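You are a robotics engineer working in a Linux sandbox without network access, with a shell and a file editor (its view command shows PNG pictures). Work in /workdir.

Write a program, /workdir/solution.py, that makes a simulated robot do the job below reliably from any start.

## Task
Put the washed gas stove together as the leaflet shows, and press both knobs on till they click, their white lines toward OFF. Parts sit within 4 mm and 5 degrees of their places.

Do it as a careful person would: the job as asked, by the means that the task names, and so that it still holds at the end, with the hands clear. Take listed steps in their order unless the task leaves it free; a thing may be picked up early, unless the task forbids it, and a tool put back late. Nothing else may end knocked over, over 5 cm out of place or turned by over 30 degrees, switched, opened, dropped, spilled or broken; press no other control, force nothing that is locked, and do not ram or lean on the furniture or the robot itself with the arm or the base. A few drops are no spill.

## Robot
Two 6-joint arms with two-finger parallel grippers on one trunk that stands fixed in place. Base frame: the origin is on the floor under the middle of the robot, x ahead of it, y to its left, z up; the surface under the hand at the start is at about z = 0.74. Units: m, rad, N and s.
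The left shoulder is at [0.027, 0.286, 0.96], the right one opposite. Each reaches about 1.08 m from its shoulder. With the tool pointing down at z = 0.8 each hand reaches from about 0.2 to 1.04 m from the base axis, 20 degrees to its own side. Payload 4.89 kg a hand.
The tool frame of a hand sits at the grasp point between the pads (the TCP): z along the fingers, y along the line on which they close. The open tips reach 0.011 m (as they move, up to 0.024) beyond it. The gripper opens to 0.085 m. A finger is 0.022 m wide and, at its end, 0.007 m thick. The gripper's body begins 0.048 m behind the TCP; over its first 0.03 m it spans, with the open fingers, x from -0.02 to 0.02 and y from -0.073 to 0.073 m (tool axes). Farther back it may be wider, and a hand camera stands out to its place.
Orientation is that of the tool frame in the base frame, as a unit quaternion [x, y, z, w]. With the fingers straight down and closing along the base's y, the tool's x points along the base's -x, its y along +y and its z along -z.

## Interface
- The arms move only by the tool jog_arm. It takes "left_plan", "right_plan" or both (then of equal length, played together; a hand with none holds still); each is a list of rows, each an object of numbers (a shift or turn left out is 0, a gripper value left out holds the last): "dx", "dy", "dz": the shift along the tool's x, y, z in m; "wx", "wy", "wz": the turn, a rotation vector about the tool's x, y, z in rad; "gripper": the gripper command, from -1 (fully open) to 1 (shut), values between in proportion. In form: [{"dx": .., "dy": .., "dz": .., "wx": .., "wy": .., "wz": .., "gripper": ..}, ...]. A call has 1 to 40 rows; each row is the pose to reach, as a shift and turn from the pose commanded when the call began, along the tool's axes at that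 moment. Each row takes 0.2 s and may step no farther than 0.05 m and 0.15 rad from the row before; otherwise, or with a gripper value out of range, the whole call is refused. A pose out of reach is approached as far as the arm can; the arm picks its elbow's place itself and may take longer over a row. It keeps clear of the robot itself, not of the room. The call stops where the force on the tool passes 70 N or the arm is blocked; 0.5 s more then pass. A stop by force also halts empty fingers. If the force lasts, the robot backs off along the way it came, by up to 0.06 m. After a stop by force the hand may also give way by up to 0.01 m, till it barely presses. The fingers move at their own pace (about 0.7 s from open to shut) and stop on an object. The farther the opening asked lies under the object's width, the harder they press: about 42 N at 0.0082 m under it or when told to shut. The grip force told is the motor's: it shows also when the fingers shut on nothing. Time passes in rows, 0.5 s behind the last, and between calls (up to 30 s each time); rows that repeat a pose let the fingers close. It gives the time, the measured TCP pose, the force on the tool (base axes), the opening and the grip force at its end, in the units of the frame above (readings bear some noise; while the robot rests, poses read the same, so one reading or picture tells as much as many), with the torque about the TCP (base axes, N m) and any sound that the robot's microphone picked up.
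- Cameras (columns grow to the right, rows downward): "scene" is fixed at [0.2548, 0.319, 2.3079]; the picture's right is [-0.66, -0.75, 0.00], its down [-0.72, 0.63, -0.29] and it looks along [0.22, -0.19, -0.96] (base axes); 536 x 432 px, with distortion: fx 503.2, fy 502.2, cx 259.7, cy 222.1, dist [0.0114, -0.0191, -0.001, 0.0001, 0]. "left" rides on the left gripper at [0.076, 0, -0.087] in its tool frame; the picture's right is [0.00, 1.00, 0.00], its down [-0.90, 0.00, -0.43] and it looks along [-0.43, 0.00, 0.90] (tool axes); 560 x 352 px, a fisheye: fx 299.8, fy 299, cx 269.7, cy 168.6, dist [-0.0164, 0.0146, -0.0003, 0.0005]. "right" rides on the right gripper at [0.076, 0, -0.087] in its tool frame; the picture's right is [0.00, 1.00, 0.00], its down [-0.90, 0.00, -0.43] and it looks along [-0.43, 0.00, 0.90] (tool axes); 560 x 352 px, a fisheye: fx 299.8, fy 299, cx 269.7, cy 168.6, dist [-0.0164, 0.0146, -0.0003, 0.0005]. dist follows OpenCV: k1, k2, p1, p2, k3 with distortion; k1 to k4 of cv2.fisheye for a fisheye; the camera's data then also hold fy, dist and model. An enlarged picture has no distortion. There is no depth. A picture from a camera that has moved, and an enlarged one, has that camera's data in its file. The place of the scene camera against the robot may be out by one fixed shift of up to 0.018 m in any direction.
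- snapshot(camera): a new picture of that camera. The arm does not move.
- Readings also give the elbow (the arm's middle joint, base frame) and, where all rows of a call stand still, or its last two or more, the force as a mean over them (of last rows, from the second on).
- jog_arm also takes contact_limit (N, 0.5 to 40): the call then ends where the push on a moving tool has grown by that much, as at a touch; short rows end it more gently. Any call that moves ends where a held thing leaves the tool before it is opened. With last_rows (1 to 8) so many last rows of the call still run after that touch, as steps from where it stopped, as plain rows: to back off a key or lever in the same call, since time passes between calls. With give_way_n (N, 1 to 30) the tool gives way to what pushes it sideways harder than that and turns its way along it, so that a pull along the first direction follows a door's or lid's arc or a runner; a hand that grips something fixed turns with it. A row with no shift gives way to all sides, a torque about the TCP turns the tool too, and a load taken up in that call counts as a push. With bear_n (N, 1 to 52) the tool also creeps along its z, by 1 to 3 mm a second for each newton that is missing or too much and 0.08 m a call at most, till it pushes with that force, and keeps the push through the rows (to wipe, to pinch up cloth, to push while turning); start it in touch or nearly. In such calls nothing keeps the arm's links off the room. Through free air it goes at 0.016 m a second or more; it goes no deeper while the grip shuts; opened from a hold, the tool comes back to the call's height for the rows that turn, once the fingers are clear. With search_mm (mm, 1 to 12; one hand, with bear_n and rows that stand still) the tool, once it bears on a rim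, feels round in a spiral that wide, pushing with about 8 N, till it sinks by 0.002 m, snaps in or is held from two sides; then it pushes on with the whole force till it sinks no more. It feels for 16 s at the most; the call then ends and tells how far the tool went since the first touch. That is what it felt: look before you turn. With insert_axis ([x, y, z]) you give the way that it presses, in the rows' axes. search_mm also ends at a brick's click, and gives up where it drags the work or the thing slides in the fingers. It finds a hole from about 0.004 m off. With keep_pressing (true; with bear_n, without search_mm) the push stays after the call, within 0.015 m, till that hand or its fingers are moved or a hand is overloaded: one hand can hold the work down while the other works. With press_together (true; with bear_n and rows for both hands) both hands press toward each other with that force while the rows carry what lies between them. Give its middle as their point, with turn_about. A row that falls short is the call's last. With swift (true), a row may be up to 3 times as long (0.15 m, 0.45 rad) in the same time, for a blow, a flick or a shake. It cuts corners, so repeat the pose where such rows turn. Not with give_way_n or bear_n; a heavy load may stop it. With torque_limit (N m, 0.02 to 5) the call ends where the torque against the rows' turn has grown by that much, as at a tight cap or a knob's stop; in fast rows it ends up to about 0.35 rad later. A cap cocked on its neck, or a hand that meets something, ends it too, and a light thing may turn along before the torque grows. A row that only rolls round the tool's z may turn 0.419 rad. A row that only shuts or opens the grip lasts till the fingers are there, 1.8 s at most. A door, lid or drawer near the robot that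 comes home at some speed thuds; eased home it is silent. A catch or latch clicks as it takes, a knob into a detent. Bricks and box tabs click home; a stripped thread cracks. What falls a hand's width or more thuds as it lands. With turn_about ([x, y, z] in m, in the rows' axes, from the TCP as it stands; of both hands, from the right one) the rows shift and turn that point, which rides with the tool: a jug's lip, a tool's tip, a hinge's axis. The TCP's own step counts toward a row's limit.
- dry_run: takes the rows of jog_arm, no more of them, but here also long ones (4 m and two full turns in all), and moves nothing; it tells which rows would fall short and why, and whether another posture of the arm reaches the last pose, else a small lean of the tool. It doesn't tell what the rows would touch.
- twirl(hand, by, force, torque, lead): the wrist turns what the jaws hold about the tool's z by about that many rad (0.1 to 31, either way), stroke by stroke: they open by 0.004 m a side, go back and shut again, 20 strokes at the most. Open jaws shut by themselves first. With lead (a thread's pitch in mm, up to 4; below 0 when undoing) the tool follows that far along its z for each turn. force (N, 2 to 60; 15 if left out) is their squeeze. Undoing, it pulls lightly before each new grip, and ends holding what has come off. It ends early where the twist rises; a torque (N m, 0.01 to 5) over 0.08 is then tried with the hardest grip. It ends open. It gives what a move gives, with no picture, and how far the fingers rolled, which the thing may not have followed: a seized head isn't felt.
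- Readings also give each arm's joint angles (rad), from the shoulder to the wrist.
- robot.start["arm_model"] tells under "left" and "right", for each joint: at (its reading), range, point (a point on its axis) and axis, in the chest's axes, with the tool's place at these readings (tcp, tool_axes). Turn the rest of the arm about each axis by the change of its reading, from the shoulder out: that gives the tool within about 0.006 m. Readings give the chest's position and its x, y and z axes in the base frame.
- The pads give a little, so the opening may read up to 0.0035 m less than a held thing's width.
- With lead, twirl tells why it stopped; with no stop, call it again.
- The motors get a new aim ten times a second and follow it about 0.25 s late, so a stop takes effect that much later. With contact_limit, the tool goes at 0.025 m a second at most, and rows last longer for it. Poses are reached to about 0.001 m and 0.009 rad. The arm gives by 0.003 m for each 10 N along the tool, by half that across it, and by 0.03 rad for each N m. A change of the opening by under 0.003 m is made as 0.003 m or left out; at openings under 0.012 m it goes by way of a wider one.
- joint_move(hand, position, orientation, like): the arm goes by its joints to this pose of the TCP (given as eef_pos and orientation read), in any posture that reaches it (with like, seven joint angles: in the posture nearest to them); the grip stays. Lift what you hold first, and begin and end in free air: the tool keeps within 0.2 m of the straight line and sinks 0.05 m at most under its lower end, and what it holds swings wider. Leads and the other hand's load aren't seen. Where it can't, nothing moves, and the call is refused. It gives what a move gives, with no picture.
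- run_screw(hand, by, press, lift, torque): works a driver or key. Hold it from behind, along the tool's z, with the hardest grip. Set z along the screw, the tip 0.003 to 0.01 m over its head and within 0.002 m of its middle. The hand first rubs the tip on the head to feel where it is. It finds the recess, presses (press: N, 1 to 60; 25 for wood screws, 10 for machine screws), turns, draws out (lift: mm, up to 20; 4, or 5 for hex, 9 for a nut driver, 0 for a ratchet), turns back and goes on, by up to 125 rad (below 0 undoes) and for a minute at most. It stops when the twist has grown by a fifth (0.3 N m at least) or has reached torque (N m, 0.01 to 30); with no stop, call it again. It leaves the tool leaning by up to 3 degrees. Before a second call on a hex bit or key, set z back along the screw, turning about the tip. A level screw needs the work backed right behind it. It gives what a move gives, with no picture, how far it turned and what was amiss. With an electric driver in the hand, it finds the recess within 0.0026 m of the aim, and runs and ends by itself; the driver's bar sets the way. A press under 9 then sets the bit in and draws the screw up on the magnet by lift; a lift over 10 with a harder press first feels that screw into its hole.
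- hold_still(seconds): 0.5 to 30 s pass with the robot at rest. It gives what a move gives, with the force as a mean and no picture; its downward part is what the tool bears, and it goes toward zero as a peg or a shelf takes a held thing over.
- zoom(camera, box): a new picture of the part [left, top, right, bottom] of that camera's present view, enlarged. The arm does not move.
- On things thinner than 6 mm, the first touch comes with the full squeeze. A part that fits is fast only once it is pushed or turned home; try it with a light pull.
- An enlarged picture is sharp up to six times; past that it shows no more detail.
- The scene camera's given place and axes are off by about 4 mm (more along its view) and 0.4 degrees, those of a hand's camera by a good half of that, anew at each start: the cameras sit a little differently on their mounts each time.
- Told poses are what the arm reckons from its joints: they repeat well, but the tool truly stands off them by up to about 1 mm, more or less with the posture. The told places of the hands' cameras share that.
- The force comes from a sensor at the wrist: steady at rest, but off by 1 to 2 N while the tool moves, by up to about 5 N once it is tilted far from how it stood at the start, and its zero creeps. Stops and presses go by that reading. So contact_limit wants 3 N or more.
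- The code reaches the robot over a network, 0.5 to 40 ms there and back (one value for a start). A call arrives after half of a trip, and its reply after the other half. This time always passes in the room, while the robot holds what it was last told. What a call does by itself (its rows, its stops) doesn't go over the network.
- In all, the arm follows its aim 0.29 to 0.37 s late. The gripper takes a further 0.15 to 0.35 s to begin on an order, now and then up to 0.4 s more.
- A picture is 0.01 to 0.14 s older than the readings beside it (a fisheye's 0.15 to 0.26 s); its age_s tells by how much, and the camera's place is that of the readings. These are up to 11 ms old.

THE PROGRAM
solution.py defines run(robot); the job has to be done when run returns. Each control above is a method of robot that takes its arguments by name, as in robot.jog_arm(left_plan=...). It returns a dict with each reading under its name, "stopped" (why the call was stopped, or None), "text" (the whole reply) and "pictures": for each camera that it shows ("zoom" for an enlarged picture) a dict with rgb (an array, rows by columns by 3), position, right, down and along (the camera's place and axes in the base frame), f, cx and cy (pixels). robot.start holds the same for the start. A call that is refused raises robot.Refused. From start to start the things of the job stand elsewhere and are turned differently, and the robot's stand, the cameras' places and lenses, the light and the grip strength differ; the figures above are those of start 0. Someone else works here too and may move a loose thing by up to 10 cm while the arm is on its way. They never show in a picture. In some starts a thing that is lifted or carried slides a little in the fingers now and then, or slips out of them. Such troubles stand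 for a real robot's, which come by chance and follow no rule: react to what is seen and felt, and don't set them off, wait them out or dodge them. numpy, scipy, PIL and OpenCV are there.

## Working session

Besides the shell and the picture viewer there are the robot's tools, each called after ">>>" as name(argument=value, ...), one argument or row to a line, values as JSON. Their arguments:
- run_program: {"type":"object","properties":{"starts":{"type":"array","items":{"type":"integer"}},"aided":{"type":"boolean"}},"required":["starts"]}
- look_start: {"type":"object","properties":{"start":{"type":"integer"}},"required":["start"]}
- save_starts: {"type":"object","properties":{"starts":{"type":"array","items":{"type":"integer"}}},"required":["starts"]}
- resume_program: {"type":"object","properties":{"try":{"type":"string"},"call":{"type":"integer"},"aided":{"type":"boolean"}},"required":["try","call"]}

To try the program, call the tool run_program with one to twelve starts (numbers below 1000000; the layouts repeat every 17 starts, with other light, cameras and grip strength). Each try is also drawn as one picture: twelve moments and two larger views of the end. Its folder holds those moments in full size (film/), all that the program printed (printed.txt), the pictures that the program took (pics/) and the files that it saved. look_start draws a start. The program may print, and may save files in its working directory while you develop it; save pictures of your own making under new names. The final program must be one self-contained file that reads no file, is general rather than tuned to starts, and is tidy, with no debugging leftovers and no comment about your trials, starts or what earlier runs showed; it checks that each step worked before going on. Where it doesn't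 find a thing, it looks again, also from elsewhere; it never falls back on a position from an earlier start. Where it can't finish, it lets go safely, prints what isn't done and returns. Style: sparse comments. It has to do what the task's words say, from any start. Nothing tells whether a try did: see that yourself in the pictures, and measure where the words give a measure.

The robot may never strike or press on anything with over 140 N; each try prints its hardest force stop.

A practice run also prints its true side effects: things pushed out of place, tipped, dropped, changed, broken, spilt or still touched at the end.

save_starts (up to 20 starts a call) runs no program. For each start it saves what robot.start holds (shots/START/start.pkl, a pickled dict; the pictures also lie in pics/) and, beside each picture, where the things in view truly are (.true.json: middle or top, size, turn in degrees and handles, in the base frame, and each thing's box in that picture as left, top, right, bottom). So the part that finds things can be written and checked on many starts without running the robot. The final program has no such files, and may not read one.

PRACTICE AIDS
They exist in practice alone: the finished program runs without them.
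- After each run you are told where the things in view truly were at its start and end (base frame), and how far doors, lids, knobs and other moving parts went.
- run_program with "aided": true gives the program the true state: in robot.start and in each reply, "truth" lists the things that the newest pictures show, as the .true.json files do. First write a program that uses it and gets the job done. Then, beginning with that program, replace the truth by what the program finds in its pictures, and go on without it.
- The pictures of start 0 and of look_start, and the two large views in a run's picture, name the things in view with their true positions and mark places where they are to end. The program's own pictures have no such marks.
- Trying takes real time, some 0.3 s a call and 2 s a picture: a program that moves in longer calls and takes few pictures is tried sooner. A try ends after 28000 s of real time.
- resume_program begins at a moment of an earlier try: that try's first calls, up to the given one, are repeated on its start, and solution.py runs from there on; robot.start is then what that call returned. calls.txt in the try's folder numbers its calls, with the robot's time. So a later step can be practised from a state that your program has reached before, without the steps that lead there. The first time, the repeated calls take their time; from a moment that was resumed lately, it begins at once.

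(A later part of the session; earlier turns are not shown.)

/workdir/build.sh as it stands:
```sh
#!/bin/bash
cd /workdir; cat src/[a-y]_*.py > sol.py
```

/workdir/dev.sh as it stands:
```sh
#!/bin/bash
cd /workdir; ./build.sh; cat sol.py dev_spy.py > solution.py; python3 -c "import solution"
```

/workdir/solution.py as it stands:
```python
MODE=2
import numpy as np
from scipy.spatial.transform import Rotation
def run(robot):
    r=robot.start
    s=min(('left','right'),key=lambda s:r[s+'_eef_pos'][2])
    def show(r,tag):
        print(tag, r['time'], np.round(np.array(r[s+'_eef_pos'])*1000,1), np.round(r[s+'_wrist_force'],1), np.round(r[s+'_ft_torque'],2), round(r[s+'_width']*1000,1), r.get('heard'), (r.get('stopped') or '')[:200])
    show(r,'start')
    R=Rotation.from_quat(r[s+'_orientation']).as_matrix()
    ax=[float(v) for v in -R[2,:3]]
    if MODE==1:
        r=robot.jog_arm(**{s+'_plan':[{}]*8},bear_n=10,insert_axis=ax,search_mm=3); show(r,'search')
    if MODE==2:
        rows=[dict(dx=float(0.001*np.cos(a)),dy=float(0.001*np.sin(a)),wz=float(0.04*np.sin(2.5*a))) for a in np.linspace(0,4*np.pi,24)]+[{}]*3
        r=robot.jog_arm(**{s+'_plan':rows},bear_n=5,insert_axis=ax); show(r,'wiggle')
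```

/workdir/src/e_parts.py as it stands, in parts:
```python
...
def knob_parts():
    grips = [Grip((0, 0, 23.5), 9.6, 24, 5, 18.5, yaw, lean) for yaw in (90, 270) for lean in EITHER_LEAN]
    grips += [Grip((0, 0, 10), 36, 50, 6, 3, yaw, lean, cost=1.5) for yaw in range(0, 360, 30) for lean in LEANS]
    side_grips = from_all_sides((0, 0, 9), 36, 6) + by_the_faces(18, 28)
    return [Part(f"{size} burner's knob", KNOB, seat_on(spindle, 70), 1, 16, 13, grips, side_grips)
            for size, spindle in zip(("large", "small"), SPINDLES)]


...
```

```bash
cd /workdir; cp -r src bak/src_v4; sed -i 's/seat_on(spindle, 70), 1, 16, 13, grips/seat_on(spindle, 70), 1, 16, 6, grips/' src/e_parts.py; grep -n "seat_on(spindle" src/e_parts.py; ./dev.sh; cat show.sh
```

```text
94:    return [Part(f"{size} burner's knob", KNOB, seat_on(spindle, 70), 1, 16, 6, grips, side_grips)
#!/bin/bash
# short view of logs
for d in "$@"; do echo "== $d"; grep -E "begin|!!|cands|close|FOUND|laid|END|DROP|Trace|FINAL" $d/log.txt | grep -v "^.*STOP stopped in row" | cut -c1-${W:-200}; done
```

>>> run_program(
  starts=[214,215,233,220,207,10],
  aided=true,
)

```text
start 214: the program ran to its end; ended at 611 s after 320 calls; force stops 0; side effects: none; picture: runs/034_start214/film.png
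truly, at the start (base frame, m): gas stove middle [0.781, 0.009, 0.783], turned -90.0 degrees; large drip pan middle [0.622, 0.384, 0.748], turned -86.0 degrees; large burner base middle [0.641, 0.524, 0.753], turned 62.0 degrees; large flame ring middle [0.986, 0.361, 0.749], turned 135.0 degrees; large burner cap middle [0.965, 0.459, 0.748], turned 2.0 degrees; large pan support middle [0.83, 0.405, 0.771], turned -172.0 degrees; small drip pan middle [0.684, -0.336, 0.748], turned 179.0 degrees; small burner base middle [0.615, -0.449, 0.753], turned 118.0 degrees; small flame ring middle [0.884, -0.47, 0.749], turned 150.0 degrees; small burner cap middle [0.802, -0.535, 0.748], turned 33.0 degrees; small pan support middle [0.908, -0.317, 0.771], turned 85.0 degrees; stove knob middle [0.751, 0.583, 0.754], turned 3.0 degrees; stove knob middle [0.898, -0.564, 0.754], turned -47.0 degrees
truly, at the end (base frame, m): gas stove middle [0.781, 0.009, 0.783], turned -90.0 degrees; large drip pan middle [0.799, 0.127, 0.816], turned -117.0 degrees; large burner base middle [0.799, 0.127, 0.825], turned 18.0 degrees; large flame ring middle [0.799, 0.127, 0.84], turned 121.0 degrees; large burner cap middle [0.799, 0.127, 0.85], turned -27.0 degrees; large pan support middle [0.799, 0.126, 0.84], turned 91.0 degrees; small drip pan middle [0.801, -0.109, 0.816], turned -166.0 degrees; small burner base middle [0.8, -0.109, 0.825], turned 149.0 degrees; small flame ring middle [0.8, -0.11, 0.84], turned -179.0 degrees; small burner cap middle [0.801, -0.11, 0.85], turned 64.0 degrees; small pan support middle [0.802, -0.109, 0.84], turned -180.0 degrees; stove knob middle [0.671, 0.06, 0.825], turned -90.0 degrees; stove knob middle [0.672, -0.044, 0.825], turned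 -90.0 degrees
The stove is put together.

start 215: the program ran to its end; ended at 608 s after 328 calls; force stops 0; side effects: none; picture: runs/034_start215/film.png
truly, at the start (base frame, m): gas stove middle [0.694, 0.091, 0.783], turned -91.0 degrees; large drip pan middle [0.549, 0.43, 0.748], turned -86.0 degrees; large burner base middle [0.557, 0.67, 0.753], turned 145.0 degrees; large flame ring middle [0.858, 0.648, 0.749], turned 92.0 degrees; large burner cap middle [0.963, 0.376, 0.748], turned 70.0 degrees; large pan support middle [0.768, 0.437, 0.771], turned -92.0 degrees; small drip pan middle [0.591, -0.344, 0.748], turned 11.0 degrees; small burner base middle [0.767, -0.424, 0.753], turned 94.0 degrees; small flame ring middle [0.909, -0.454, 0.749], turned -4.0 degrees; small burner cap middle [0.942, -0.183, 0.748], turned -142.0 degrees; small pan support middle [0.799, -0.296, 0.771], turned -19.0 degrees; stove knob middle [0.675, 0.575, 0.754], turned -28.0 degrees; stove knob middle [0.634, -0.203, 0.754], turned -64.0 degrees; leaflet middle [0.99, 0.096, 0.873], turned -94.0 degrees
truly, at the end (base frame, m): gas stove middle [0.694, 0.091, 0.783], turned -91.0 degrees; large drip pan middle [0.715, 0.209, 0.816], turned -117.0 degrees; large burner base middle [0.713, 0.208, 0.825], turned 99.0 degrees; large flame ring middle [0.714, 0.208, 0.84], turned 60.0 degrees; large burner cap middle [0.715, 0.208, 0.85], turned 128.0 degrees; large pan support middle [0.715, 0.207, 0.84], turned 179.0 degrees; small drip pan middle [0.712, -0.027, 0.816], turned 41.0 degrees; small burner base middle [0.711, -0.027, 0.825], turned 123.0 degrees; small flame ring middle [0.711, -0.027, 0.84], turned 26.0 degrees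; small burner cap middle [0.711, -0.028, 0.85], turned -176.0 degrees; small pan support middle [0.712, -0.027, 0.84], turned -1.0 degrees; stove knob middle [0.585, 0.144, 0.825], turned -91.0 degrees; stove knob middle [0.584, 0.04, 0.825], turned -92.0 degrees
The stove is put together.

start 233: the program ran to its end; ended at 790 s after 402 calls; force stops 0; side effects: none; picture: runs/034_start233/film.png
truly, at the start (base frame, m): gas stove middle [0.736, -0.036, 0.783], turned -90.0 degrees; large drip pan middle [0.568, 0.299, 0.748], turned -9.0 degrees; large burner base middle [0.546, 0.485, 0.753], turned -161.0 degrees; large flame ring middle [0.633, 0.466, 0.749], turned 6.0 degrees; large burner cap middle [0.759, 0.469, 0.748], turned -75.0 degrees; large pan support middle [0.768, 0.304, 0.771], turned 177.0 degrees; small drip pan middle [0.549, -0.349, 0.748], turned -86.0 degrees; small burner base middle [0.527, -0.527, 0.753], turned -70.0 degrees; small flame ring middle [0.703, -0.533, 0.749], turned -50.0 degrees; small burner cap middle [0.612, -0.661, 0.748], turned 106.0 degrees; small pan support middle [0.843, -0.463, 0.771], turned -45.0 degrees; stove knob middle [1.0, 0.324, 0.754], turned 97.0 degrees; stove knob middle [0.673, -0.433, 0.754], turned 178.0 degrees
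truly, at the end (base frame, m): gas stove middle [0.736, -0.036, 0.783], turned -90.0 degrees; large drip pan middle [0.756, 0.082, 0.816], turned -23.0 degrees; large burner base middle [0.756, 0.082, 0.825], turned 150.0 degrees; large flame ring middle [0.756, 0.082, 0.84], turned -25.0 degrees; large burner cap middle [0.757, 0.083, 0.85], turned -105.0 degrees; large pan support middle [0.757, 0.08, 0.84], turned 90.0 degrees; small drip pan middle [0.754, -0.154, 0.816], turned -71.0 degrees; small burner base middle [0.754, -0.155, 0.825], turned -26.0 degrees; small flame ring middle [0.755, -0.155, 0.84], turned -1.0 degrees; small burner cap middle [0.755, -0.155, 0.85], turned -79.0 degrees; small pan support middle [0.754, -0.154, 0.84], turned -1.0 degrees; stove knob middle [0.627, 0.017, 0.825], turned -90.0 degrees; stove knob middle [0.626, -0.087, 0.825], turned -90.0 degrees
The stove is put together.

start 220: the program ran to its end; ended at 680 s after 347 calls; force stops 0; side effects: none; picture: runs/034_start220/film.png
truly, at the start (base frame, m): gas stove middle [0.769, 0.022, 0.783], turned 0.0 degrees; large drip pan middle [0.665, 0.398, 0.748], turned -171.0 degrees; large burner base middle [0.702, 0.623, 0.753], turned -53.0 degrees; large flame ring middle [0.976, 0.591, 0.749], turned 3.0 degrees; large burner cap middle [0.748, 0.255, 0.748], turned 76.0 degrees; large pan support middle [0.91, 0.424, 0.771], turned -120.0 degrees; small drip pan middle [0.62, -0.32, 0.748], turned 6.0 degrees; small burner base middle [0.87, -0.495, 0.753], turned 146.0 degrees; small flame ring middle [1.011, -0.189, 0.749], turned 94.0 degrees; small burner cap middle [0.776, -0.485, 0.748], turned -13.0 degrees; small pan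 support middle [0.771, -0.238, 0.771], turned -179.0 degrees; stove knob middle [0.847, 0.278, 0.754], turned 113.0 degrees; stove knob middle [0.977, -0.382, 0.754], turned 11.0 degrees
truly, at the end (base frame, m): gas stove middle [0.769, 0.022, 0.783], turned 0.0 degrees; large drip pan middle [0.652, 0.041, 0.816], turned 161.0 degrees; large burner base middle [0.651, 0.041, 0.825], turned -97.0 degrees; large flame ring middle [0.652, 0.042, 0.84], turned -27.0 degrees; large burner cap middle [0.652, 0.041, 0.85], turned 64.0 degrees; large pan support middle [0.653, 0.041, 0.84], turned 180.0 degrees; small drip pan middle [0.888, 0.041, 0.816], turned -9.0 degrees; small burner base middle [0.888, 0.041, 0.825], turned -174.0 degrees; small flame ring middle [0.888, 0.041, 0.84], turned 64.0 degrees; small burner cap middle [0.889, 0.041, 0.85], turned 40.0 degrees; small pan support middle [0.889, 0.04, 0.84], turned 0.0 degrees; stove knob middle [0.717, -0.087, 0.825], turned 0.0 degrees; stove knob middle [0.821, -0.087, 0.825], turned 0.0 degrees
The stove is put together.

start 207: the program ran to its end; ended at 645 s after 335 calls; force stops 0; side effects: none; picture: runs/034_start207/film.png
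truly, at the start (base frame, m): gas stove middle [0.729, 0.095, 0.783], turned -86.0 degrees; large drip pan middle [0.692, 0.554, 0.748], turned -170.0 degrees; large burner base middle [0.54, 0.544, 0.753], turned 36.0 degrees; large flame ring middle [0.624, 0.706, 0.749], turned -6.0 degrees; large burner cap middle [0.793, 0.736, 0.748], turned -117.0 degrees; large pan support middle [0.891, 0.493, 0.771], turned -100.0 degrees; small drip pan middle [0.538, -0.251, 0.748], turned -87.0 degrees; small burner base middle [0.489, -0.416, 0.753], turned 47.0 degrees; small flame ring middle [0.722, -0.295, 0.749], turned 124.0 degrees; small burner cap middle [0.683, -0.217, 0.748], turned 62.0 degrees; small pan support middle [0.867, -0.354, 0.771], turned 179.0 degrees; stove knob middle [0.919, 0.644, 0.754], turned 45.0 degrees; stove knob middle [0.857, -0.223, 0.754], turned -101.0 degrees
truly, at the end (base frame, m): gas stove middle [0.729, 0.095, 0.783], turned -86.0 degrees; large drip pan middle [0.74, 0.215, 0.816], turned 164.0 degrees; large burner base middle [0.741, 0.214, 0.825], turned -5.0 degrees; large flame ring middle [0.741, 0.213, 0.84], turned -62.0 degrees; large burner cap middle [0.741, 0.213, 0.85], turned -158.0 degrees; large pan support middle [0.74, 0.214, 0.84], turned -177.0 degrees; small drip pan middle [0.756, -0.021, 0.816], turned -71.0 degrees; small burner base middle [0.756, -0.021, 0.825], turned 80.0 degrees; small flame ring middle [0.756, -0.021, 0.84], turned 142.0 degrees; small burner cap middle [0.757, -0.021, 0.85], turned 34.0 degrees; small pan support middle [0.756, -0.02, 0.84], turned -86.0 degrees; stove knob middle [0.617, 0.14, 0.825], turned -87.0 degrees; stove knob middle [0.624, 0.036, 0.825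], turned -87.0 degrees
The stove is put together.

start 10: the program ran to its end; ended at 620 s after 322 calls; force stops 0; side effects: none; picture: runs/034_start10/film.png
truly, at the start (base frame, m): gas stove middle [0.781, 0.009, 0.783], turned -90.0 degrees; large drip pan middle [0.622, 0.384, 0.748], turned -86.0 degrees; large burner base middle [0.641, 0.524, 0.753], turned 62.0 degrees; large flame ring middle [0.986, 0.361, 0.749], turned 135.0 degrees; large burner cap middle [0.965, 0.459, 0.748], turned 2.0 degrees; large pan support middle [0.83, 0.405, 0.771], turned -172.0 degrees; small drip pan middle [0.684, -0.336, 0.748], turned 179.0 degrees; small burner base middle [0.615, -0.449, 0.753], turned 118.0 degrees; small flame ring middle [0.884, -0.47, 0.749], turned 150.0 degrees; small burner cap middle [0.802, -0.535, 0.748], turned 33.0 degrees; small pan support middle [0.908, -0.317, 0.771], turned 85.0 degrees; stove knob middle [0.751, 0.583, 0.754], turned 3.0 degrees; stove knob middle [0.898, -0.564, 0.754], turned -47.0 degrees
truly, at the end (base frame, m): gas stove middle [0.781, 0.009, 0.783], turned -90.0 degrees; large drip pan middle [0.799, 0.126, 0.816], turned -101.0 degrees; large burner base middle [0.799, 0.127, 0.825], turned 18.0 degrees; large flame ring middle [0.8, 0.126, 0.84], turned 121.0 degrees; large burner cap middle [0.8, 0.126, 0.85], turned -26.0 degrees; large pan support middle [0.799, 0.126, 0.84], turned 90.0 degrees; small drip pan middle [0.801, -0.109, 0.816], turned -165.0 degrees; small burner base middle [0.8, -0.109, 0.825], turned 149.0 degrees; small flame ring middle [0.8, -0.11, 0.84], turned -179.0 degrees; small burner cap middle [0.801, -0.11, 0.85], turned 64.0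 degrees; small pan support middle [0.8, -0.11, 0.84], turned -179.0 degrees; stove knob middle [0.671, 0.06, 0.825], turned -89.0 degrees; stove knob middle [0.672, -0.044, 0.825], turned -90.0 degrees
The stove is put together.
```

```bash
cd /workdir; for d in runs/034_*; do echo == $d; grep -E "!!" $d/log.txt | cut -c1-150; awk '/PICK.*knob/{f=1} f' $d/log.txt | grep -E "feel|inserted|SOUND|STOP" | cut -c1-110; done
```

```text
== runs/034_start10
[252 p62 480s]   feel True (-0.1 -0.0 2.9) [0.1 1.6 0.8]
[252 p62 480s]   inserted (0.1 0.0 1.4)
[255 p62 487s] SOUND heard snap
[280 p66 533s]   feel True (0.0 0.2 3.5) [-0.4  0.2  0.4]
[280 p66 533s]   inserted (0.3 0.3 2.0)
[282 p66 538s] SOUND heard snap
== runs/034_start207
[60 p24 123s] !! pick_up Setback touched something on the way to the small drip pan lastfit 0.70
[273 p67 532s]   feel True (-0.1 0.2 3.0) [ 0.2 -0.1  0.7]
[273 p67 532s]   inserted (-0.3 0.2 1.5)
[275 p67 536s] SOUND heard snap
[299 p71 579s]   feel True (-0.6 -0.4 2.7) [0.3 1.2 0.3]
[299 p71 579s]   inserted (-0.5 -0.1 1.2)
[300 p71 581s] SOUND heard snap
== runs/034_start214
[247 p62 468s]   feel True (-0.1 -0.1 2.7) [-0.8  0.4  0.9]
[247 p62 468s]   inserted (0.0 -0.2 1.2)
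[250 p62 475s] SOUND heard snap
[277 p66 522s]   feel True (-0.5 -0.1 2.9) [ 0.8 -0.2  0.7]
[277 p66 522s]   inserted (-0.4 0.1 1.4)
[280 p66 528s] SOUND heard snap
== runs/034_start215
[260 p62 481s]   feel True (0.1 -0.3 3.0) [0.2 0.7 1. ]
[260 p62 481s]   inserted (0.0 -0.2 1.5)
[263 p62 488s] SOUND heard snap
[286 p66 526s]   feel True (0.1 -0.0 3.4) [0.1 1.  1.2]
[286 p66 526s]   inserted (-0.2 0.1 1.9)
[289 p66 533s] SOUND heard snap
== runs/034_start220
[174 p46 336s] !! go Setback the large burner cap slipped out of the fingers lastfit 0.94
[278 p69 556s]   feel True (-0.2 0.1 3.0) [-0.4 -1.1  1.4]
[278 p69 556s]   inserted (-0.1 0.3 1.5)
[281 p69 562s] SOUND heard snap
[308 p73 609s]   feel True (0.4 0.2 13.7) [ 0.1 -0.3 -0.8]
[309 p73 614s] STOP stopped in row 8 (right hand): it sank and bears again, or is held from two sides; the com
[309 p73 614s]   inserted (-0.1 -0.5 2.0)
[311 p73 619s] SOUND heard snap
== runs/034_start233
[150 p40 268s] !! pick_up Setback missed the small flame ring lastfit 0.90
[216 p53 404s] !! go Setback the small burner cap slipped out of the fingers lastfit 0.94
[328 p76 648s]   feel True (-0.3 0.1 3.4) [0.9 0.2 0.2]
[328 p76 648s]   inserted (-0.2 -0.3 1.9)
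[331 p76 655s] SOUND heard snap
[359 p80 703s]   feel True (0.3 0.4 3.0) [-0.1  0.5  0.9]
[359 p80 703s]   inserted (0.3 0.4 1.5)
[362 p80 710s] SOUND heard snap
```

```bash
cd /workdir; cat src/a_geom.py src/c_vision.py
```

```text
"""Assembles the two-burner gas stove in the leaflet's order and presses its knobs on."""
import contextlib
import copy
import itertools

import cv2
import numpy as np
from scipy.spatial import cKDTree
from scipy.spatial.transform import Rotation

MM = 0.001
DEG = np.pi / 180
TABLE = 0.74
UP = np.array([0.0, 0.0, 1.0])


# ---------------------------------------------------------------- poses

def rot(vector):
    return cv2.Rodrigues(np.array(vector, float))[0]


def rotvec(matrix):
    return Rotation.from_matrix(matrix).as_rotvec()


def pose(position=(0, 0, 0), turn=None):
    out = np.eye(4)
    out[:3, 3] = position
    if turn is not None:
        out[:3, :3] = turn
    return out


def upright(x, y, z, yaw=0.0):
    return pose((x, y, z), rot(UP * yaw))


def inverse(frame):
    return pose(-frame[:3, :3].T @ frame[:3, 3], frame[:3, :3].T)


def apply(frame, points):
    return points @ frame[:3, :3].T + frame[:3, 3]


def shifted(frame, shift):
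    return pose(frame[:3, 3] + shift, frame[:3, :3])


def raised(frame, height):
    return shifted(frame, UP * height)


def backed(tool, length):
    return shifted(tool, -tool[:3, 2] * length)


def turned(frame, vector, about):
    turn = rot(vector)
    return pose(about + turn @ (frame[:3, 3] - about), turn @ frame[:3, :3])


def spins(count):
    return np.array([upright(0, 0, 0, k * 2 * np.pi / count) for k in range(count)])


def between(a, b, share):
    turn = rot(rotvec(b[:3, :3] @ a[:3, :3].T) * share)
    return pose(a[:3, 3] + (b[:3, 3] - a[:3, 3]) * share, turn @ a[:3, :3])


def unit(vectors):
    return vectors / (np.linalg.norm(vectors, axis=-1, keepdims=True) + 1e-12)


def wrap(angle, period=2 * np.pi):
    return (angle + period / 2) % period - period / 2


def yaw_of(frame):
    return np.arctan2(frame[1, 0] - frame[0, 1], frame[0, 0] + frame[1, 1])


def tilt_of(frame):
    return np.arccos(np.clip(frame[2, 2], -1, 1))


def gap(a, b):
    return np.linalg.norm(a[:3, 3] - b[:3, 3])


def angle_between(a, b):
    return np.arccos(np.clip((np.sum(a[:3, :3] * b[:3, :3]) - 1) / 2, -1, 1))


def flat_gap(a, b):
    return np.linalg.norm(a[:2, 3] - b[:2, 3])


# ---------------------------------------------------------------- solids

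class Shape:
    """A turned profile (r, z, anticlockwise) plus boxes (x, y, z ranges and a yaw), in mm."""

    CELL, PAD = 0.25 * MM, 30 * MM

    def __init__(self, profile=(), boxes=(), lines=(), shade="steel"):
        self.shade = shade
        self.profile = np.array(profile, float).reshape(-1, 2) * MM
        self.lines = np.array(lines, float).reshape(-1, 2, 3) * MM
        spans = np.array([box[:3] for box in boxes], float).reshape(-1, 3, 2) * MM
        self.box_middle = spans.mean(2)
        self.box_half = np.abs(spans[..., 1] - spans[..., 0]) / 2
        self.box_turn = np.array([rot(UP * DEG * sum(box[3:])) for box in boxes]).reshape(-1, 3, 3)
        if len(self.profile):
            self._tabulate()
        self.skin, self.skin_normal = self._skin()
        self.height = self.skin[:, 2].max()
        self.radius = np.hypot(self.skin[:, 0], self.skin[:, 1]).max()
        self.middle = UP * (self.height + self.skin[:, 2].min()) / 2
        self.reach = np.linalg.norm(self.skin - self.middle, axis=1).max()
        self.core = Shape(profile, shade=shade) if len(profile) and len(boxes) else self

    def _tabulate(self):
        top = self.profile.max(0) + self.PAD
        self.origin = np.array([0, self.profile[:, 1].min() - self.PAD])
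        grid = np.stack(np.meshgrid(np.arange(0, top[0], self.CELL),
                                    np.arange(self.origin[1], top[1], self.CELL), indexing="ij"), -1)
        nearest = np.full(grid.shape[:2], np.inf)
        inside = np.zeros(grid.shape[:2], bool)
        for a, b in zip(self.profile, np.roll(self.profile, -1, 0)):
            if a[0] or b[0]:
                along = np.clip((grid - a) @ (b - a) / ((b - a) @ (b - a)), 0, 1)
                away = np.linalg.norm(grid - a - along[..., None] * (b - a), axis=-1)
                nearest = np.minimum(nearest, away)
            if a[1] != b[1]:
                cross = a[0] + (grid[..., 1] - a[1]) * (b[0] - a[0]) / (b[1] - a[1])
                inside ^= ((a[1] > grid[..., 1]) != (b[1] > grid[..., 1])) & (grid[..., 0] < cross)
        self.table = np.where(inside, -nearest, nearest)
        side = np.roll(self.profile, -1, 0) - self.profile
        self.side_normal = unit(np.c_[side[:, 1], -side[:, 0]])

    def _skin(self):
        points, normals = [], []
        for k, (a, b) in enumerate(zip(self.profile, np.roll(self.profile, -1, 0))):
            if a[0] or b[0]:
                count = int(np.linalg.norm(b - a) / (6 * MM)) + 2
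                for r, z in np.linspace(a + (b - a) * 0.02, b + (a - b) * 0.02, count):
                    radial = circle(int(r / MM * 0.7) + 4)
                    points.append(radial * r + UP * z)
                    normals.append(radial * self.side_normal[k, 0] + UP * self.side_normal[k, 1])
        for middle, half, turn in zip(self.box_middle, self.box_half, self.box_turn):
            ticks = [np.linspace(-1, 1, min(int(h / (3 * MM)) + 3, 9)) for h in half]
            grid = np.stack(np.meshgrid(*ticks), -1).reshape(-1, 3)
            grid = grid[np.abs(grid).max(1) == 1]
            points.append((grid * half + middle) @ turn.T)
            normals.append(unit(np.trunc(grid)) @ turn.T)
        return np.vstack(points), np.vstack(normals)

    def distance(self, points):
        """Signed distance of points (in the shape's frame) from its surface."""
        out = np.full(len(points), np.inf)
        if len(self.profile):
            cell = (np.c_[np.hypot(points[:, 0], points[:, 1]), points[:, 2]] - self.origin) / self.CELL
            within = np.clip(cell, 0, np.array(self.table.shape) - 1)
            index = np.rint(within).astype(int)
            out = self.table[index[:, 0], index[:, 1]] + np.abs(cell - within).max(1) * self.CELL
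        for middle, half, turn in zip(self.box_middle, self.box_half, self.box_turn):
            x, y, z = (np.abs(points @ turn - middle) - half).T
            outer = np.sqrt(np.maximum(x, 0) ** 2 + np.maximum(y, 0) ** 2 + np.maximum(z, 0) ** 2)
            out = np.minimum(out, outer + np.minimum(np.maximum(np.maximum(x, y), z), 0))
        return out

    def edges(self, eye, spacing):
        """Rows of point, tangent, outward normal and weight for the edges that face the eye."""
        rows = []
        crease = 0.25 if self.shade == "black" else 0.7

        def add(points, tangents, one, other):
            sight = unit(eye - points)
            facing = np.c_[(sight * one).sum(1), (sight * other).sum(1)]
            weight = np.where(facing.min(1) > 0, crease, 1.0)
            creased = (facing.min(1) > 0.05) & ((one * other).sum(-1) < 0.72)
            shown = (facing.max(1) > 0.03) & ((facing.min(1) < 0) | creased)
            outward = np.broadcast_to(unit(one + other), points.shape)
            rows.append(np.c_[points, np.broadcast_to(tangents, points.shape), outward, weight][shown])

        def run(a, b):
            count = max(int(np.linalg.norm(b - a) / spacing), 1)
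            return a + np.outer((np.arange(count) + 0.5) / count, b - a), unit(b - a)

        for k, (r, z) in enumerate(self.profile):
            before, after = self.side_normal[k - 1], self.side_normal[k]
            if r and before @ after < 0.9:
                radial = circle(max(int(2 * np.pi * r / spacing), 10))
                add(radial * r + UP * z, np.cross(UP, radial),
                    radial * before[0] + UP * before[1], radial * after[0] + UP * after[1])
            r2, z2 = self.profile[(k + 1) % len(self.profile)]
            if after[0] > 0.5 and abs(z2 - z) > 3 * MM:
                grazing = (r - after[1] * (eye[2] - z) / after[0]) / (np.hypot(*eye[:2]) + 1e-9)
                for sign in (1, -1) if abs(grazing) < 1 else ():
                    angle = np.arctan2(eye[1], eye[0]) + sign * np.arccos(grazing)
                    radial = np.array([np.cos(angle), np.sin(angle), 0])
                    points, tangent = run(radial * r + UP * z, radial * r2 + UP * z2)
                    tail = np.r_[tangent, radial * after[0] + UP * after[1], 1.0]
                    rows.append(np.c_[points, np.tile(tail, (len(points), 1))])
        for middle, half, turn in zip(self.box_middle, self.box_half, self.box_turn):
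            for k, s, t in itertools.product(range(3), (1, -1), (1, -1)):
                along, one, other = turn.T[k], turn.T[k - 1] * s, turn.T[k - 2] * t
                centre = turn @ middle + one * half[k - 1] + other * half[k - 2]
                add(*run(centre - along * half[k], centre + along * half[k]), one, other)
        for a, b in self.lines:
            points, tangent = run(a, b)
            tail = np.r_[tangent, UP, 1.5]
            rows.append(np.c_[points, np.tile(tail, (len(points), 1))])
        return np.vstack(rows)


def circle(count):
    angle = np.arange(count) * 2 * np.pi / count
    return np.c_[np.cos(angle), np.sin(angle), np.zeros(count)]


def distance_to(bodies, points, exact=0.04):
    """Distance of points from the nearest of some (shape, pose) bodies; a lower bound beyond exact."""
    out = np.full(len(points), np.inf)
    for shape, frame in bodies:
        local = (points - frame[:3, 3]) @ frame[:3, :3]
        rough = np.linalg.norm(local - shape.middle, axis=1) - shape.reach
        near = rough < exact
        if near.any():
            rough[near] = shape.distance(local[near])
        out = np.minimum(out, rough)
    return out


def in_sight(points, eye, bodies):
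    way = unit(eye - points)
    length = np.linalg.norm(eye - points, axis=1) - 0.04
    bodies = [(shape, frame) for shape, frame in bodies if len(points) and (np.linalg.norm(
        np.cross(apply(frame, shape.middle) - eye, way), axis=1).min() < shape.reach)]
    gone = np.zeros(len(points))
    clear = np.ones(len(points), bool)
    active = np.arange(len(points))
    for _ in range(40):
        if not len(active):
            break
        room = distance_to(bodies, points[active] + way[active] * gone[active, None])
        clear[active[room < 0]] = False
        gone[active] += np.maximum(room, 0.7 * MM)
        active = active[clear[active] & (gone[active] < length[active])]
    return clear


def moved(bodies, frame):
    return [(shape, frame @ local) for shape, local in bodies]


def resting(shape, turn, level=TABLE):
    """The shape turned so, with its middle over the origin and its lowest point at level."""
    return pose(np.r_[-(turn @ shape.middle)[:2], level - (shape.skin @ turn[2]).min()], turn)


def skin_of(bodies):
    return np.vstack([apply(frame, shape.skin) for shape, frame in bodies])


def clearance(bodies, obstacles, enough=0.03):
    """The least room between two sets of bodies, up to enough."""
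    room, skin = enough, skin_of(bodies)
    low, high = skin.min(0) - enough, skin.max(0) + enough
    for shape, frame in obstacles:
        middle = apply(frame, shape.middle)
        if np.linalg.norm(middle - np.clip(middle, low, high)) < shape.reach:
            room = min(room, distance_to([(shape, frame)], skin).min())
            points = apply(frame, shape.skin)
            points = points[((points > low) & (points < high)).all(1)]
            if len(points):
                room = min(room, distance_to(bodies, points).min())
    return room


# ---------------------------------------------------------------- vision

class Picture:
    """An undistorted picture with its camera, its sharp edges and the hand that hides part of it."""

    BINS, STEP, OUTSIDE = 12, 0.3, 255  # Edge distances are kept as bytes, in steps of pixels.

    def __init__(self, data, correction=np.zeros(3), hand=()):
        smooth = cv2.GaussianBlur(np.asarray(data["rgb"], np.float32), (0, 0), 1.3)
        self.rgb = np.rint(smooth).astype(np.uint8)
        self.eye = np.asarray(data["position"], float) + correction
        self.axes = np.array([data["right"], data["down"], data["along"]], float)
        self.focal = float(data["f"])
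        self.centre = np.array([data["cx"], data["cy"]], float)
        self.size = np.array(self.rgb.shape[1::-1])
        self.hand = list(hand)
        self._index(*self._find_edges(smooth))

    @staticmethod
    def _find_edges(smooth):
        gx = cv2.Sobel(smooth, cv2.CV_32F, 1, 0, scale=1 / 8)
        gy = cv2.Sobel(smooth, cv2.CV_32F, 0, 1, scale=1 / 8)
        xx, yy, xy = (gx * gx).sum(2), (gy * gy).sum(2), (gx * gy).sum(2)
        strength = np.sqrt((xx + yy + np.hypot(xx - yy, 2 * xy)) / 2)
        angle = np.arctan2(2 * xy, xx - yy) / 2
        nx, ny = np.cos(angle), np.sin(angle)
        v, u = np.indices(strength.shape, np.float32)

        def across(step):
            return cv2.remap(strength, u + step * nx, v + step * ny, cv2.INTER_LINEAR,
                             borderMode=cv2.BORDER_REPLICATE)

        before, after = across(-1), across(1)
        rise = strength - np.minimum(across(-4), across(4))
        noise = max(np.percentile(strength, 25), 0.12)
        ridge = (strength > before) & (strength >= after) & (rise > np.maximum(2.0 * noise, 0.35 * strength))
        count, label = cv2.connectedComponents(ridge.astype(np.uint8))
        mass = np.bincount(label[ridge], np.minimum(rise[ridge] / noise, 12), count)
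        ridge &= mass[label] > 45
        step = (0.5 * (before - after) / (before + after - 2 * strength - 1e-9))[ridge]
        return np.c_[u[ridge] + step * nx[ridge], v[ridge] + step * ny[ridge]], angle[ridge]

    def _index(self, pixels, angle):
        """Sets up quick ways to the nearest edge of a given direction."""
        self.edge_at, self.edge_angle = np.vstack([pixels, np.full(2, 1e5)]), np.r_[angle, 0]
        self.tree = cKDTree(self.key(self.edge_at, self.edge_angle))
        u, v = np.clip(np.rint(pixels), 0, self.size - 1).astype(int).T
        self.chamfer = np.full((self.BINS, *self.size[::-1]), self.OUTSIDE, np.uint8)
        for k in range(self.BINS):
            free = np.ones(self.size[::-1], np.uint8)
            free[v, u] = np.abs(wrap(angle - k * np.pi / self.BINS, np.pi)) > 17 * DEG
            away = np.minimum(cv2.distanceTransform(free, cv2.DIST_L2, 3), self.STEP * (self.OUTSIDE - 1))
            self.chamfer[k, 1:-1, 1:-1] = np.rint(away / self.STEP)[1:-1, 1:-1]

    def unexplained(self, bodies):
        """A copy without the edges of the hand and of these bodies."""
        points, tangents, _ = self.contour(bodies, spacing=4)
        keys = self.key(self.project(points), self.normal_angle(points, tangents))
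        known = cKDTree(np.vstack([keys, np.full(4, 1e6)]))
        pixels, angle = self.edge_at[:-1], self.edge_angle[:-1]
        new = known.query(self.key(pixels, angle))[0] > 4.5
        new &= in_sight(self.on_plane(pixels, TABLE), self.eye, self.hand)
        rest = copy.copy(self)
        rest._index(pixels[new], angle[new])
        return rest

    @staticmethod
    def key(pixels, angle):
        return np.c_[pixels, 3.5 * np.cos(2 * angle), 3.5 * np.sin(2 * angle)]

    def project(self, points):
        local = (points - self.eye) @ self.axes.T
        return self.centre + self.focal * local[..., :2] / np.maximum(local[..., 2:], 1e-3)

    def shows(self, points, margin=4):
        pixels = self.project(points)
        return ((pixels > margin) & (pixels < self.size - 1 - margin)).all(-1)

    def on_plane(self, pixels, z):
        rays = np.c_[(pixels - self.centre) / self.focal, np.ones(len(pixels))] @ self.axes
        return self.eye + rays * (z - self.eye[2]) / np.minimum(rays[:, 2:], -0.2)

    def scale_at(self, point):
        """Pixels a metre."""
        return self.focal / max((point - self.eye) @ self.axes[2], 0.02)

    def normal_angle(self, points, tangents):
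        step = self.project(points + tangents * 1e-4) - self.project(points)
        return np.arctan2(step[..., 0], -step[..., 1])

    def closeness(self, pixels, angle, blur):
        """1 on an edge of that direction, a half at blur from it, middling outside the picture."""
        u = np.clip(pixels[..., 0] + 0.5, 0, self.size[0] - 1).astype(int)
        v = np.clip(pixels[..., 1] + 0.5, 0, self.size[1] - 1).astype(int)
        worth = np.append(1 / (1 + (np.arange(self.OUTSIDE) * self.STEP / blur) ** 2), 0.3)
        return worth[self.chamfer[np.rint(angle * self.BINS / np.pi).astype(int) % self.BINS, v, u]]

    def colours(self, points):
        u, v = np.clip(np.rint(self.project(points)), 0, self.size - 1).astype(int).T
        return self.rgb[v, u].astype(float)

    def outlines(self, bodies, spacing):
        rows = []
        for shape, frame in bodies:
            scale = self.scale_at(apply(frame, shape.middle))
            edge = shape.edges(apply(inverse(frame), self.eye), spacing / scale)
            turn = frame[:3, :3].T
            rows.append(np.c_[apply(frame, edge[:, :3]), edge[:, 3:6] @ turn, edge[:, 6:9] @ turn, edge[:, 9]])
        return np.vstack(rows)

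    def unhidden(self, rows, bodies):
        rows = rows[in_sight(rows[:, :3] + rows[:, 6:9] * 0.45 * MM, self.eye, bodies)]
        return rows[:, :3], rows[:, 3:6], rows[:, 9]

    def contour(self, bodies, others=(), spacing=6):
        """Points, tangents and weights of the bodies' edges that this picture should show."""
        rows = self.outlines(bodies, spacing)
        return self.unhidden(rows[self.shows(rows[:, :3])], list(bodies) + list(others) + self.hand)

    def face(self, shape, frame, others=()):
        """Colours of the shape's visible surface."""
        points, normals = apply(frame, shape.skin), shape.skin_normal @ frame[:3, :3].T
        facing = ((unit(self.eye - points) * normals).sum(1) > 0.3) & self.shows(points)
        points = (points + normals * 0.6 * MM)[facing]
        points = points[in_sight(points, self.eye, [(shape, frame)] + list(others) + self.hand)]
        if len(points) > 8 and shape.reach < 0.05:
            pairs = np.random.default_rng(0).integers(len(points), size=(2, 150))
            points = points[pairs[0]] * 0.75 + points[pairs[1]] * 0.25
        return self.colours(points)

    def shows_colour_of(self, shape, frame, others=()):
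        """Whether what lies at this pose may be black, brass or steel, as the shape is."""
        colours = self.face(shape, frame, others)
        if len(colours) < 8:
            return False
        ground = self.colours(apply(frame, shape.middle) + circle(40) * (shape.reach + 0.012))
        tint = colours / (np.percentile(ground, 75, axis=0) + 5)
        if np.percentile(1 - tint[:, 2] / (tint[:, :2].mean(1) + 0.05), 60) > 0.35:
            return shape.shade == "brass"
        dark, bright = np.percentile(colours.mean(1), (35, 75)) / (np.percentile(ground.mean(1), 75) + 1)
        return {"black": dark < 0.45, "steel": bright > 0.45, "brass": False}[shape.shade]


class Match:
    """A fitted pose, the share of expected edges found there, and how many were expected."""

    def __init__(self, frame, score=0.0, count=0):
        self.pose, self.score, self.count = frame, score, count


def fit(bodies, start, pictures, spread, others=(), axes=np.eye(3), rounds=2, tries=1500):
    """Moves bodies (given in a frame at start) onto the pictures' edges.

    spread: how far the pose may be off along (mm) and about (degrees) the axes; 0 holds that fixed.
    """
    random = np.random.default_rng(0)
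    basis = np.kron(np.diag([MM, DEG]), axes) * spread
    frame, total = start.copy(), np.zeros(6)
    pivot_local = np.mean([apply(local, shape.middle) for shape, local in bodies], 0)
    for stage in range(rounds):
        pivot = apply(frame, pivot_local)
        views = [(picture, *picture.contour(moved(bodies, frame), others)) for picture in pictures]
        views = [view for view in views if len(view[1]) > 3]
        if not views:
            return Match(frame)
        linear = [_linearise(picture, points, tangents, pivot, basis) for picture, points, tangents, _ in views]
        weights = np.concatenate([view[3] for view in views])
        amount = _search(views, linear, 0.3 ** stage, random, tries)
        for blur in (2.5, 1.8, 1.2, 0.9, 0.8, 0.8):
            step, slope, error = basis @ amount, [], []
            for picture, points, tangents, _ in views:
                turn = rot(step[3:])
                pixels, angle, jacobian = _linearise(picture, (points - pivot) @ turn.T + pivot + step[:3],
                                                     tangents @ turn.T, pivot + step[:3], basis)
                normal = np.c_[np.cos(angle), np.sin(angle)]
                away, index = picture.tree.query(picture.key(pixels, angle))
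                off = ((picture.edge_at[index] - pixels) * normal).sum(1)
                error.append(np.where(away < 2.5 + blur, off, 99))
                slope.append(np.einsum("ni,nij->nj", normal, jacobian))
            slope, error = np.vstack(slope), np.concatenate(error)
            trust = weights * np.exp(-0.5 * (error / blur) ** 2)
            stiffness = slope.T @ (slope * trust[:, None]) + 2 * np.eye(6)
            amount = amount + np.linalg.solve(stiffness, slope.T @ (trust * error) - 2 * (total + amount))
        step = basis @ amount
        frame = shifted(turned(frame, step[3:], pivot), step[:3])
        total += amount
    return Match(frame, weights @ np.exp(-0.5 * (error / 1.2) ** 2) / weights.sum(), weights.sum())


def scan(bodies, attitudes, picture, area, keep=3, sharpest=2.5, give=0.0):
    """The best (merit, pose) for bodies in any of some attitudes over an area (x0, x1, y0, y1).

    Edges may be off by sharpest (pixels) or by the share give of the bodies' size.
    """
    random = np.random.default_rng(0)
    pivot = np.mean([apply(local, shape.middle) for shape, local in bodies], 0)
    size = max(shape.reach for shape, _ in bodies)
    low, high = np.array(area[0::2]), np.array(area[1::2])
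    tiles = np.ceil((high - low) / max(0.33 * (picture.eye[2] - TABLE), 0.05)).astype(int)
    half = (high - low) / tiles / 2
    found = []
    for tile, attitude in itertools.product(np.ndindex(*tiles), attitudes):
        frame = shifted(attitude, np.r_[low + half * (2 * np.array(tile) + 1) - apply(attitude, pivot)[:2], 0])
        middle = apply(frame, pivot)
        scale = picture.scale_at(middle)
        blur = max(sharpest, give * size * scale)
        ticks = [np.linspace(-h, h, min(int(2 * h * scale / blur / 1.2) + 2, 90)) for h in half]
        shifts = np.stack(np.meshgrid(*ticks, [0.0]), -1).reshape(-1, 3)
        shifts = shifts[picture.shows(middle + shifts)]
        if not len(shifts):
            continue
        placed = moved(bodies, frame)
        rows = picture.outlines(placed, max(5, size * scale / 6))
        points, tangents, weight = picture.unhidden(random.permutation(rows)[:220], placed)
        if len(points) < 12:
            continue
        angle = picture.normal_angle(points, tangents)
        merit = np.zeros(len(shifts))
        for batch, survivors in ((slice(0, 14), 300), (slice(14, 45), 30), (slice(45, None), 30)):
            pixels = picture.project(points[batch] + shifts[:, None])
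            merit += picture.closeness(pixels, angle[batch], blur) @ weight[batch]
            best = np.argsort(-merit)[:survivors]
            merit, shifts = merit[best], shifts[best]
        other = np.linalg.norm(shifts - shifts[0], axis=1) > 0.5 * size
        found += [(merit[k] / weight.sum(), shifted(frame, shifts[k])) for k in {0, other.argmax()}]
    return distinct(found, 0.4 * size)[:keep]


def distinct(found, apart, askew=np.inf):
    """The (merit, pose, ...) entries, best first, without those that lie like a better one."""
    kept = []
    for entry in sorted(found, key=lambda entry: -entry[0]):
        if all(flat_gap(entry[1], other[1]) > apart or np.linalg.norm(entry[1][:3, 2] - other[1][:3, 2]) > askew
               for other in kept):
            kept.append(entry)
            if len(kept) > 30:
                break
    return kept


def around(point, span):
    return point[0] - span, point[0] + span, point[1] - span, point[1] + span


def _linearise(picture, points, tangents, pivot, basis):
    pixels = picture.project(points)
    moves = [np.broadcast_to(axis, points.shape) for axis in np.eye(3)]
    moves += [np.cross(axis, points - pivot) for axis in np.eye(3)]
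    jacobian = (picture.project(points + np.array(moves) * 1e-5) - pixels) / 1e-5
    return pixels, picture.normal_angle(points, tangents), jacobian.transpose(1, 2, 0) @ basis


def _search(views, linear, width, random, tries):
    """Annealed random search for the small motion that brings the most edges together."""
    count = sum(len(view[1]) for view in views)
    keep = slice(None, None, count // 200 + 1)
    sway = np.sqrt(np.mean(np.concatenate([(each[2] ** 2).sum((1, 2)) for each in linear])))
    steps = np.zeros((1, 6))
    while True:
        noise = random.normal(size=(tries, 6)) * width
        steps = np.vstack([steps, steps[random.integers(len(steps), size=tries)] + noise])
        blur = max(1.2, 0.2 * sway * width)
        merit = -0.2 * (steps ** 2).sum(1)
        for (picture, _, _, weight), (pixels, angle, jacobian) in zip(views, linear):
            shift = (steps @ jacobian[keep].reshape(-1, 6).T).reshape(len(steps), -1, 2)
            merit = merit + picture.closeness(pixels[keep] + shift, angle[keep], blur) @ weight[keep]
        steps = steps[np.argsort(-merit)[:tries // 40]]
        if sway * width < 2:
            return steps[0]
        width *= 0.45
```

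```bash
cd /workdir; sed -n '1,22p' runs/034_start207/log.txt | cut -c1-190; grep -h "touched something" runs/02[4-9]_*/log.txt runs/03*/log.txt | cut -c1-140; ./build.sh; cp sol.py solution.py; python3 -c "import solution"; python3 -m pyflakes solution.py 2>&1 | head; awk 'length>120' solution.py | wc -l; grep -n "open(\|truth\|pickle\|start [0-9]" solution.py | grep -v "arm.open\|def open"
```

```text
[34 p19 47s] begin ['(2.7 1.2 -1.6)', '(0.7 1.6 3.5)'] stove (730.8 94.7) (-86.6) leaf (1073.7 39.0) wall -0.697 missing [] cpu 34
[41 p20 89s] PICK large drip pan left cost 0.4/0.0 roll (4.7 0.2) w 4.4 fit 0.64 err(0.0 -0.9 0.0) tilt 0.0/0 off (0.3 -0.3 0.3)
[43 p21 95s]   seat 0.72 n530 (-1.6 1.8 0.0) view (29.5 -68.4 37.5)
[45 p22 98s]   load 0.80 n383 shift (-0.3 1.4 1.0) turn (-1.8 -0.1 0.0) err(0.1 -0.1 0.9) tilt 1.7/2
[50 p22 104s]   feel False (0.1 -0.0 0.7) [0.1 0.1 0. ]
[50 p22 104s]   inserted (0.2 -0.1 0.8)
[53 p23 108s]   check 0.78 n435 (0.1 -0.4 0.9) (-0.1 -0.0 -0.0) err(0.3 -0.5 0.9) tilt 0.1/0
[60 p24 123s]   feel True (0.2 2.8 12.9) [-0.1 -0.2  0.7]
[60 p24 123s] !! pick_up Setback touched something on the way to the small drip pan lastfit 0.70
[66 p26 133s]   cands 3 ['span 0.69 (585.7 -205.7 748.0) t0', 'span 0.62 (586.3 -205.4 748.0) t0'] cpu 58
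[70 p28 160s]   close (585.7 -206.6 748.0) span 0.79 t0;
[70 p28 160s] FOUND small drip pan (585.7 -206.6 748.0) tilt 0 err(0.7 0.4 0.0) tilt 0.0/0
[80 p29 176s] PICK small drip pan right cost 0.3/0.0 roll (-4.1 -5.9) w 4.4 fit 0.79 err(0.5 1.4 0.0) tilt 0.0/0 off (-0.1 0.1 0.3)
[82 p30 181s]   seat 0.88 n434 (0.4 0.1 0.0) view (-22.3 66.7 37.8)
[84 p31 184s]   load 0.79 n418 shift (0.3 -1.7 0.5) turn (1.2 -0.2 -0.0) err(0.1 -0.9 0.3) tilt 1.4/1
[86 p31 187s]   feel False (0.4 -0.1 0.8) [0.2 0.4 1.5]
[86 p31 187s]   inserted (0.4 -0.1 0.4)
[89 p32 191s]   check 0.73 n465 (0.4 0.3 0.5) (0.1 -0.2 -0.0) err(0.5 -0.2 0.5) tilt 0.2/0
[97 p33 209s] PICK large burner base left cost 0.4/0.0 roll (0.1 5.5) w 59.6 fit 0.87 err(0.2 0.5 0.0) tilt 0.0/0 off (0.0 -0.4 -0.1)
[99 p34 215s]   seat 0.81 n472 (-1.4 1.4 0.0) view (24.3 -5.1 33.7)
[101 p35 217s]   load 0.84 n619 shift (0.0 -0.4 -0.4) turn (0.2 -0.0 -0.0) err(-0.3 0.2 0.3) tilt 0.5/0
[106 p35 224s]   feel True (0.3 -0.1 1.9) [-0.5  0.2  0.5]
[60 p24 123s] !! pick_up Setback touched something on the way to the small drip pan lastfit 0.70
python3.13: No module named pyflakes
0
```

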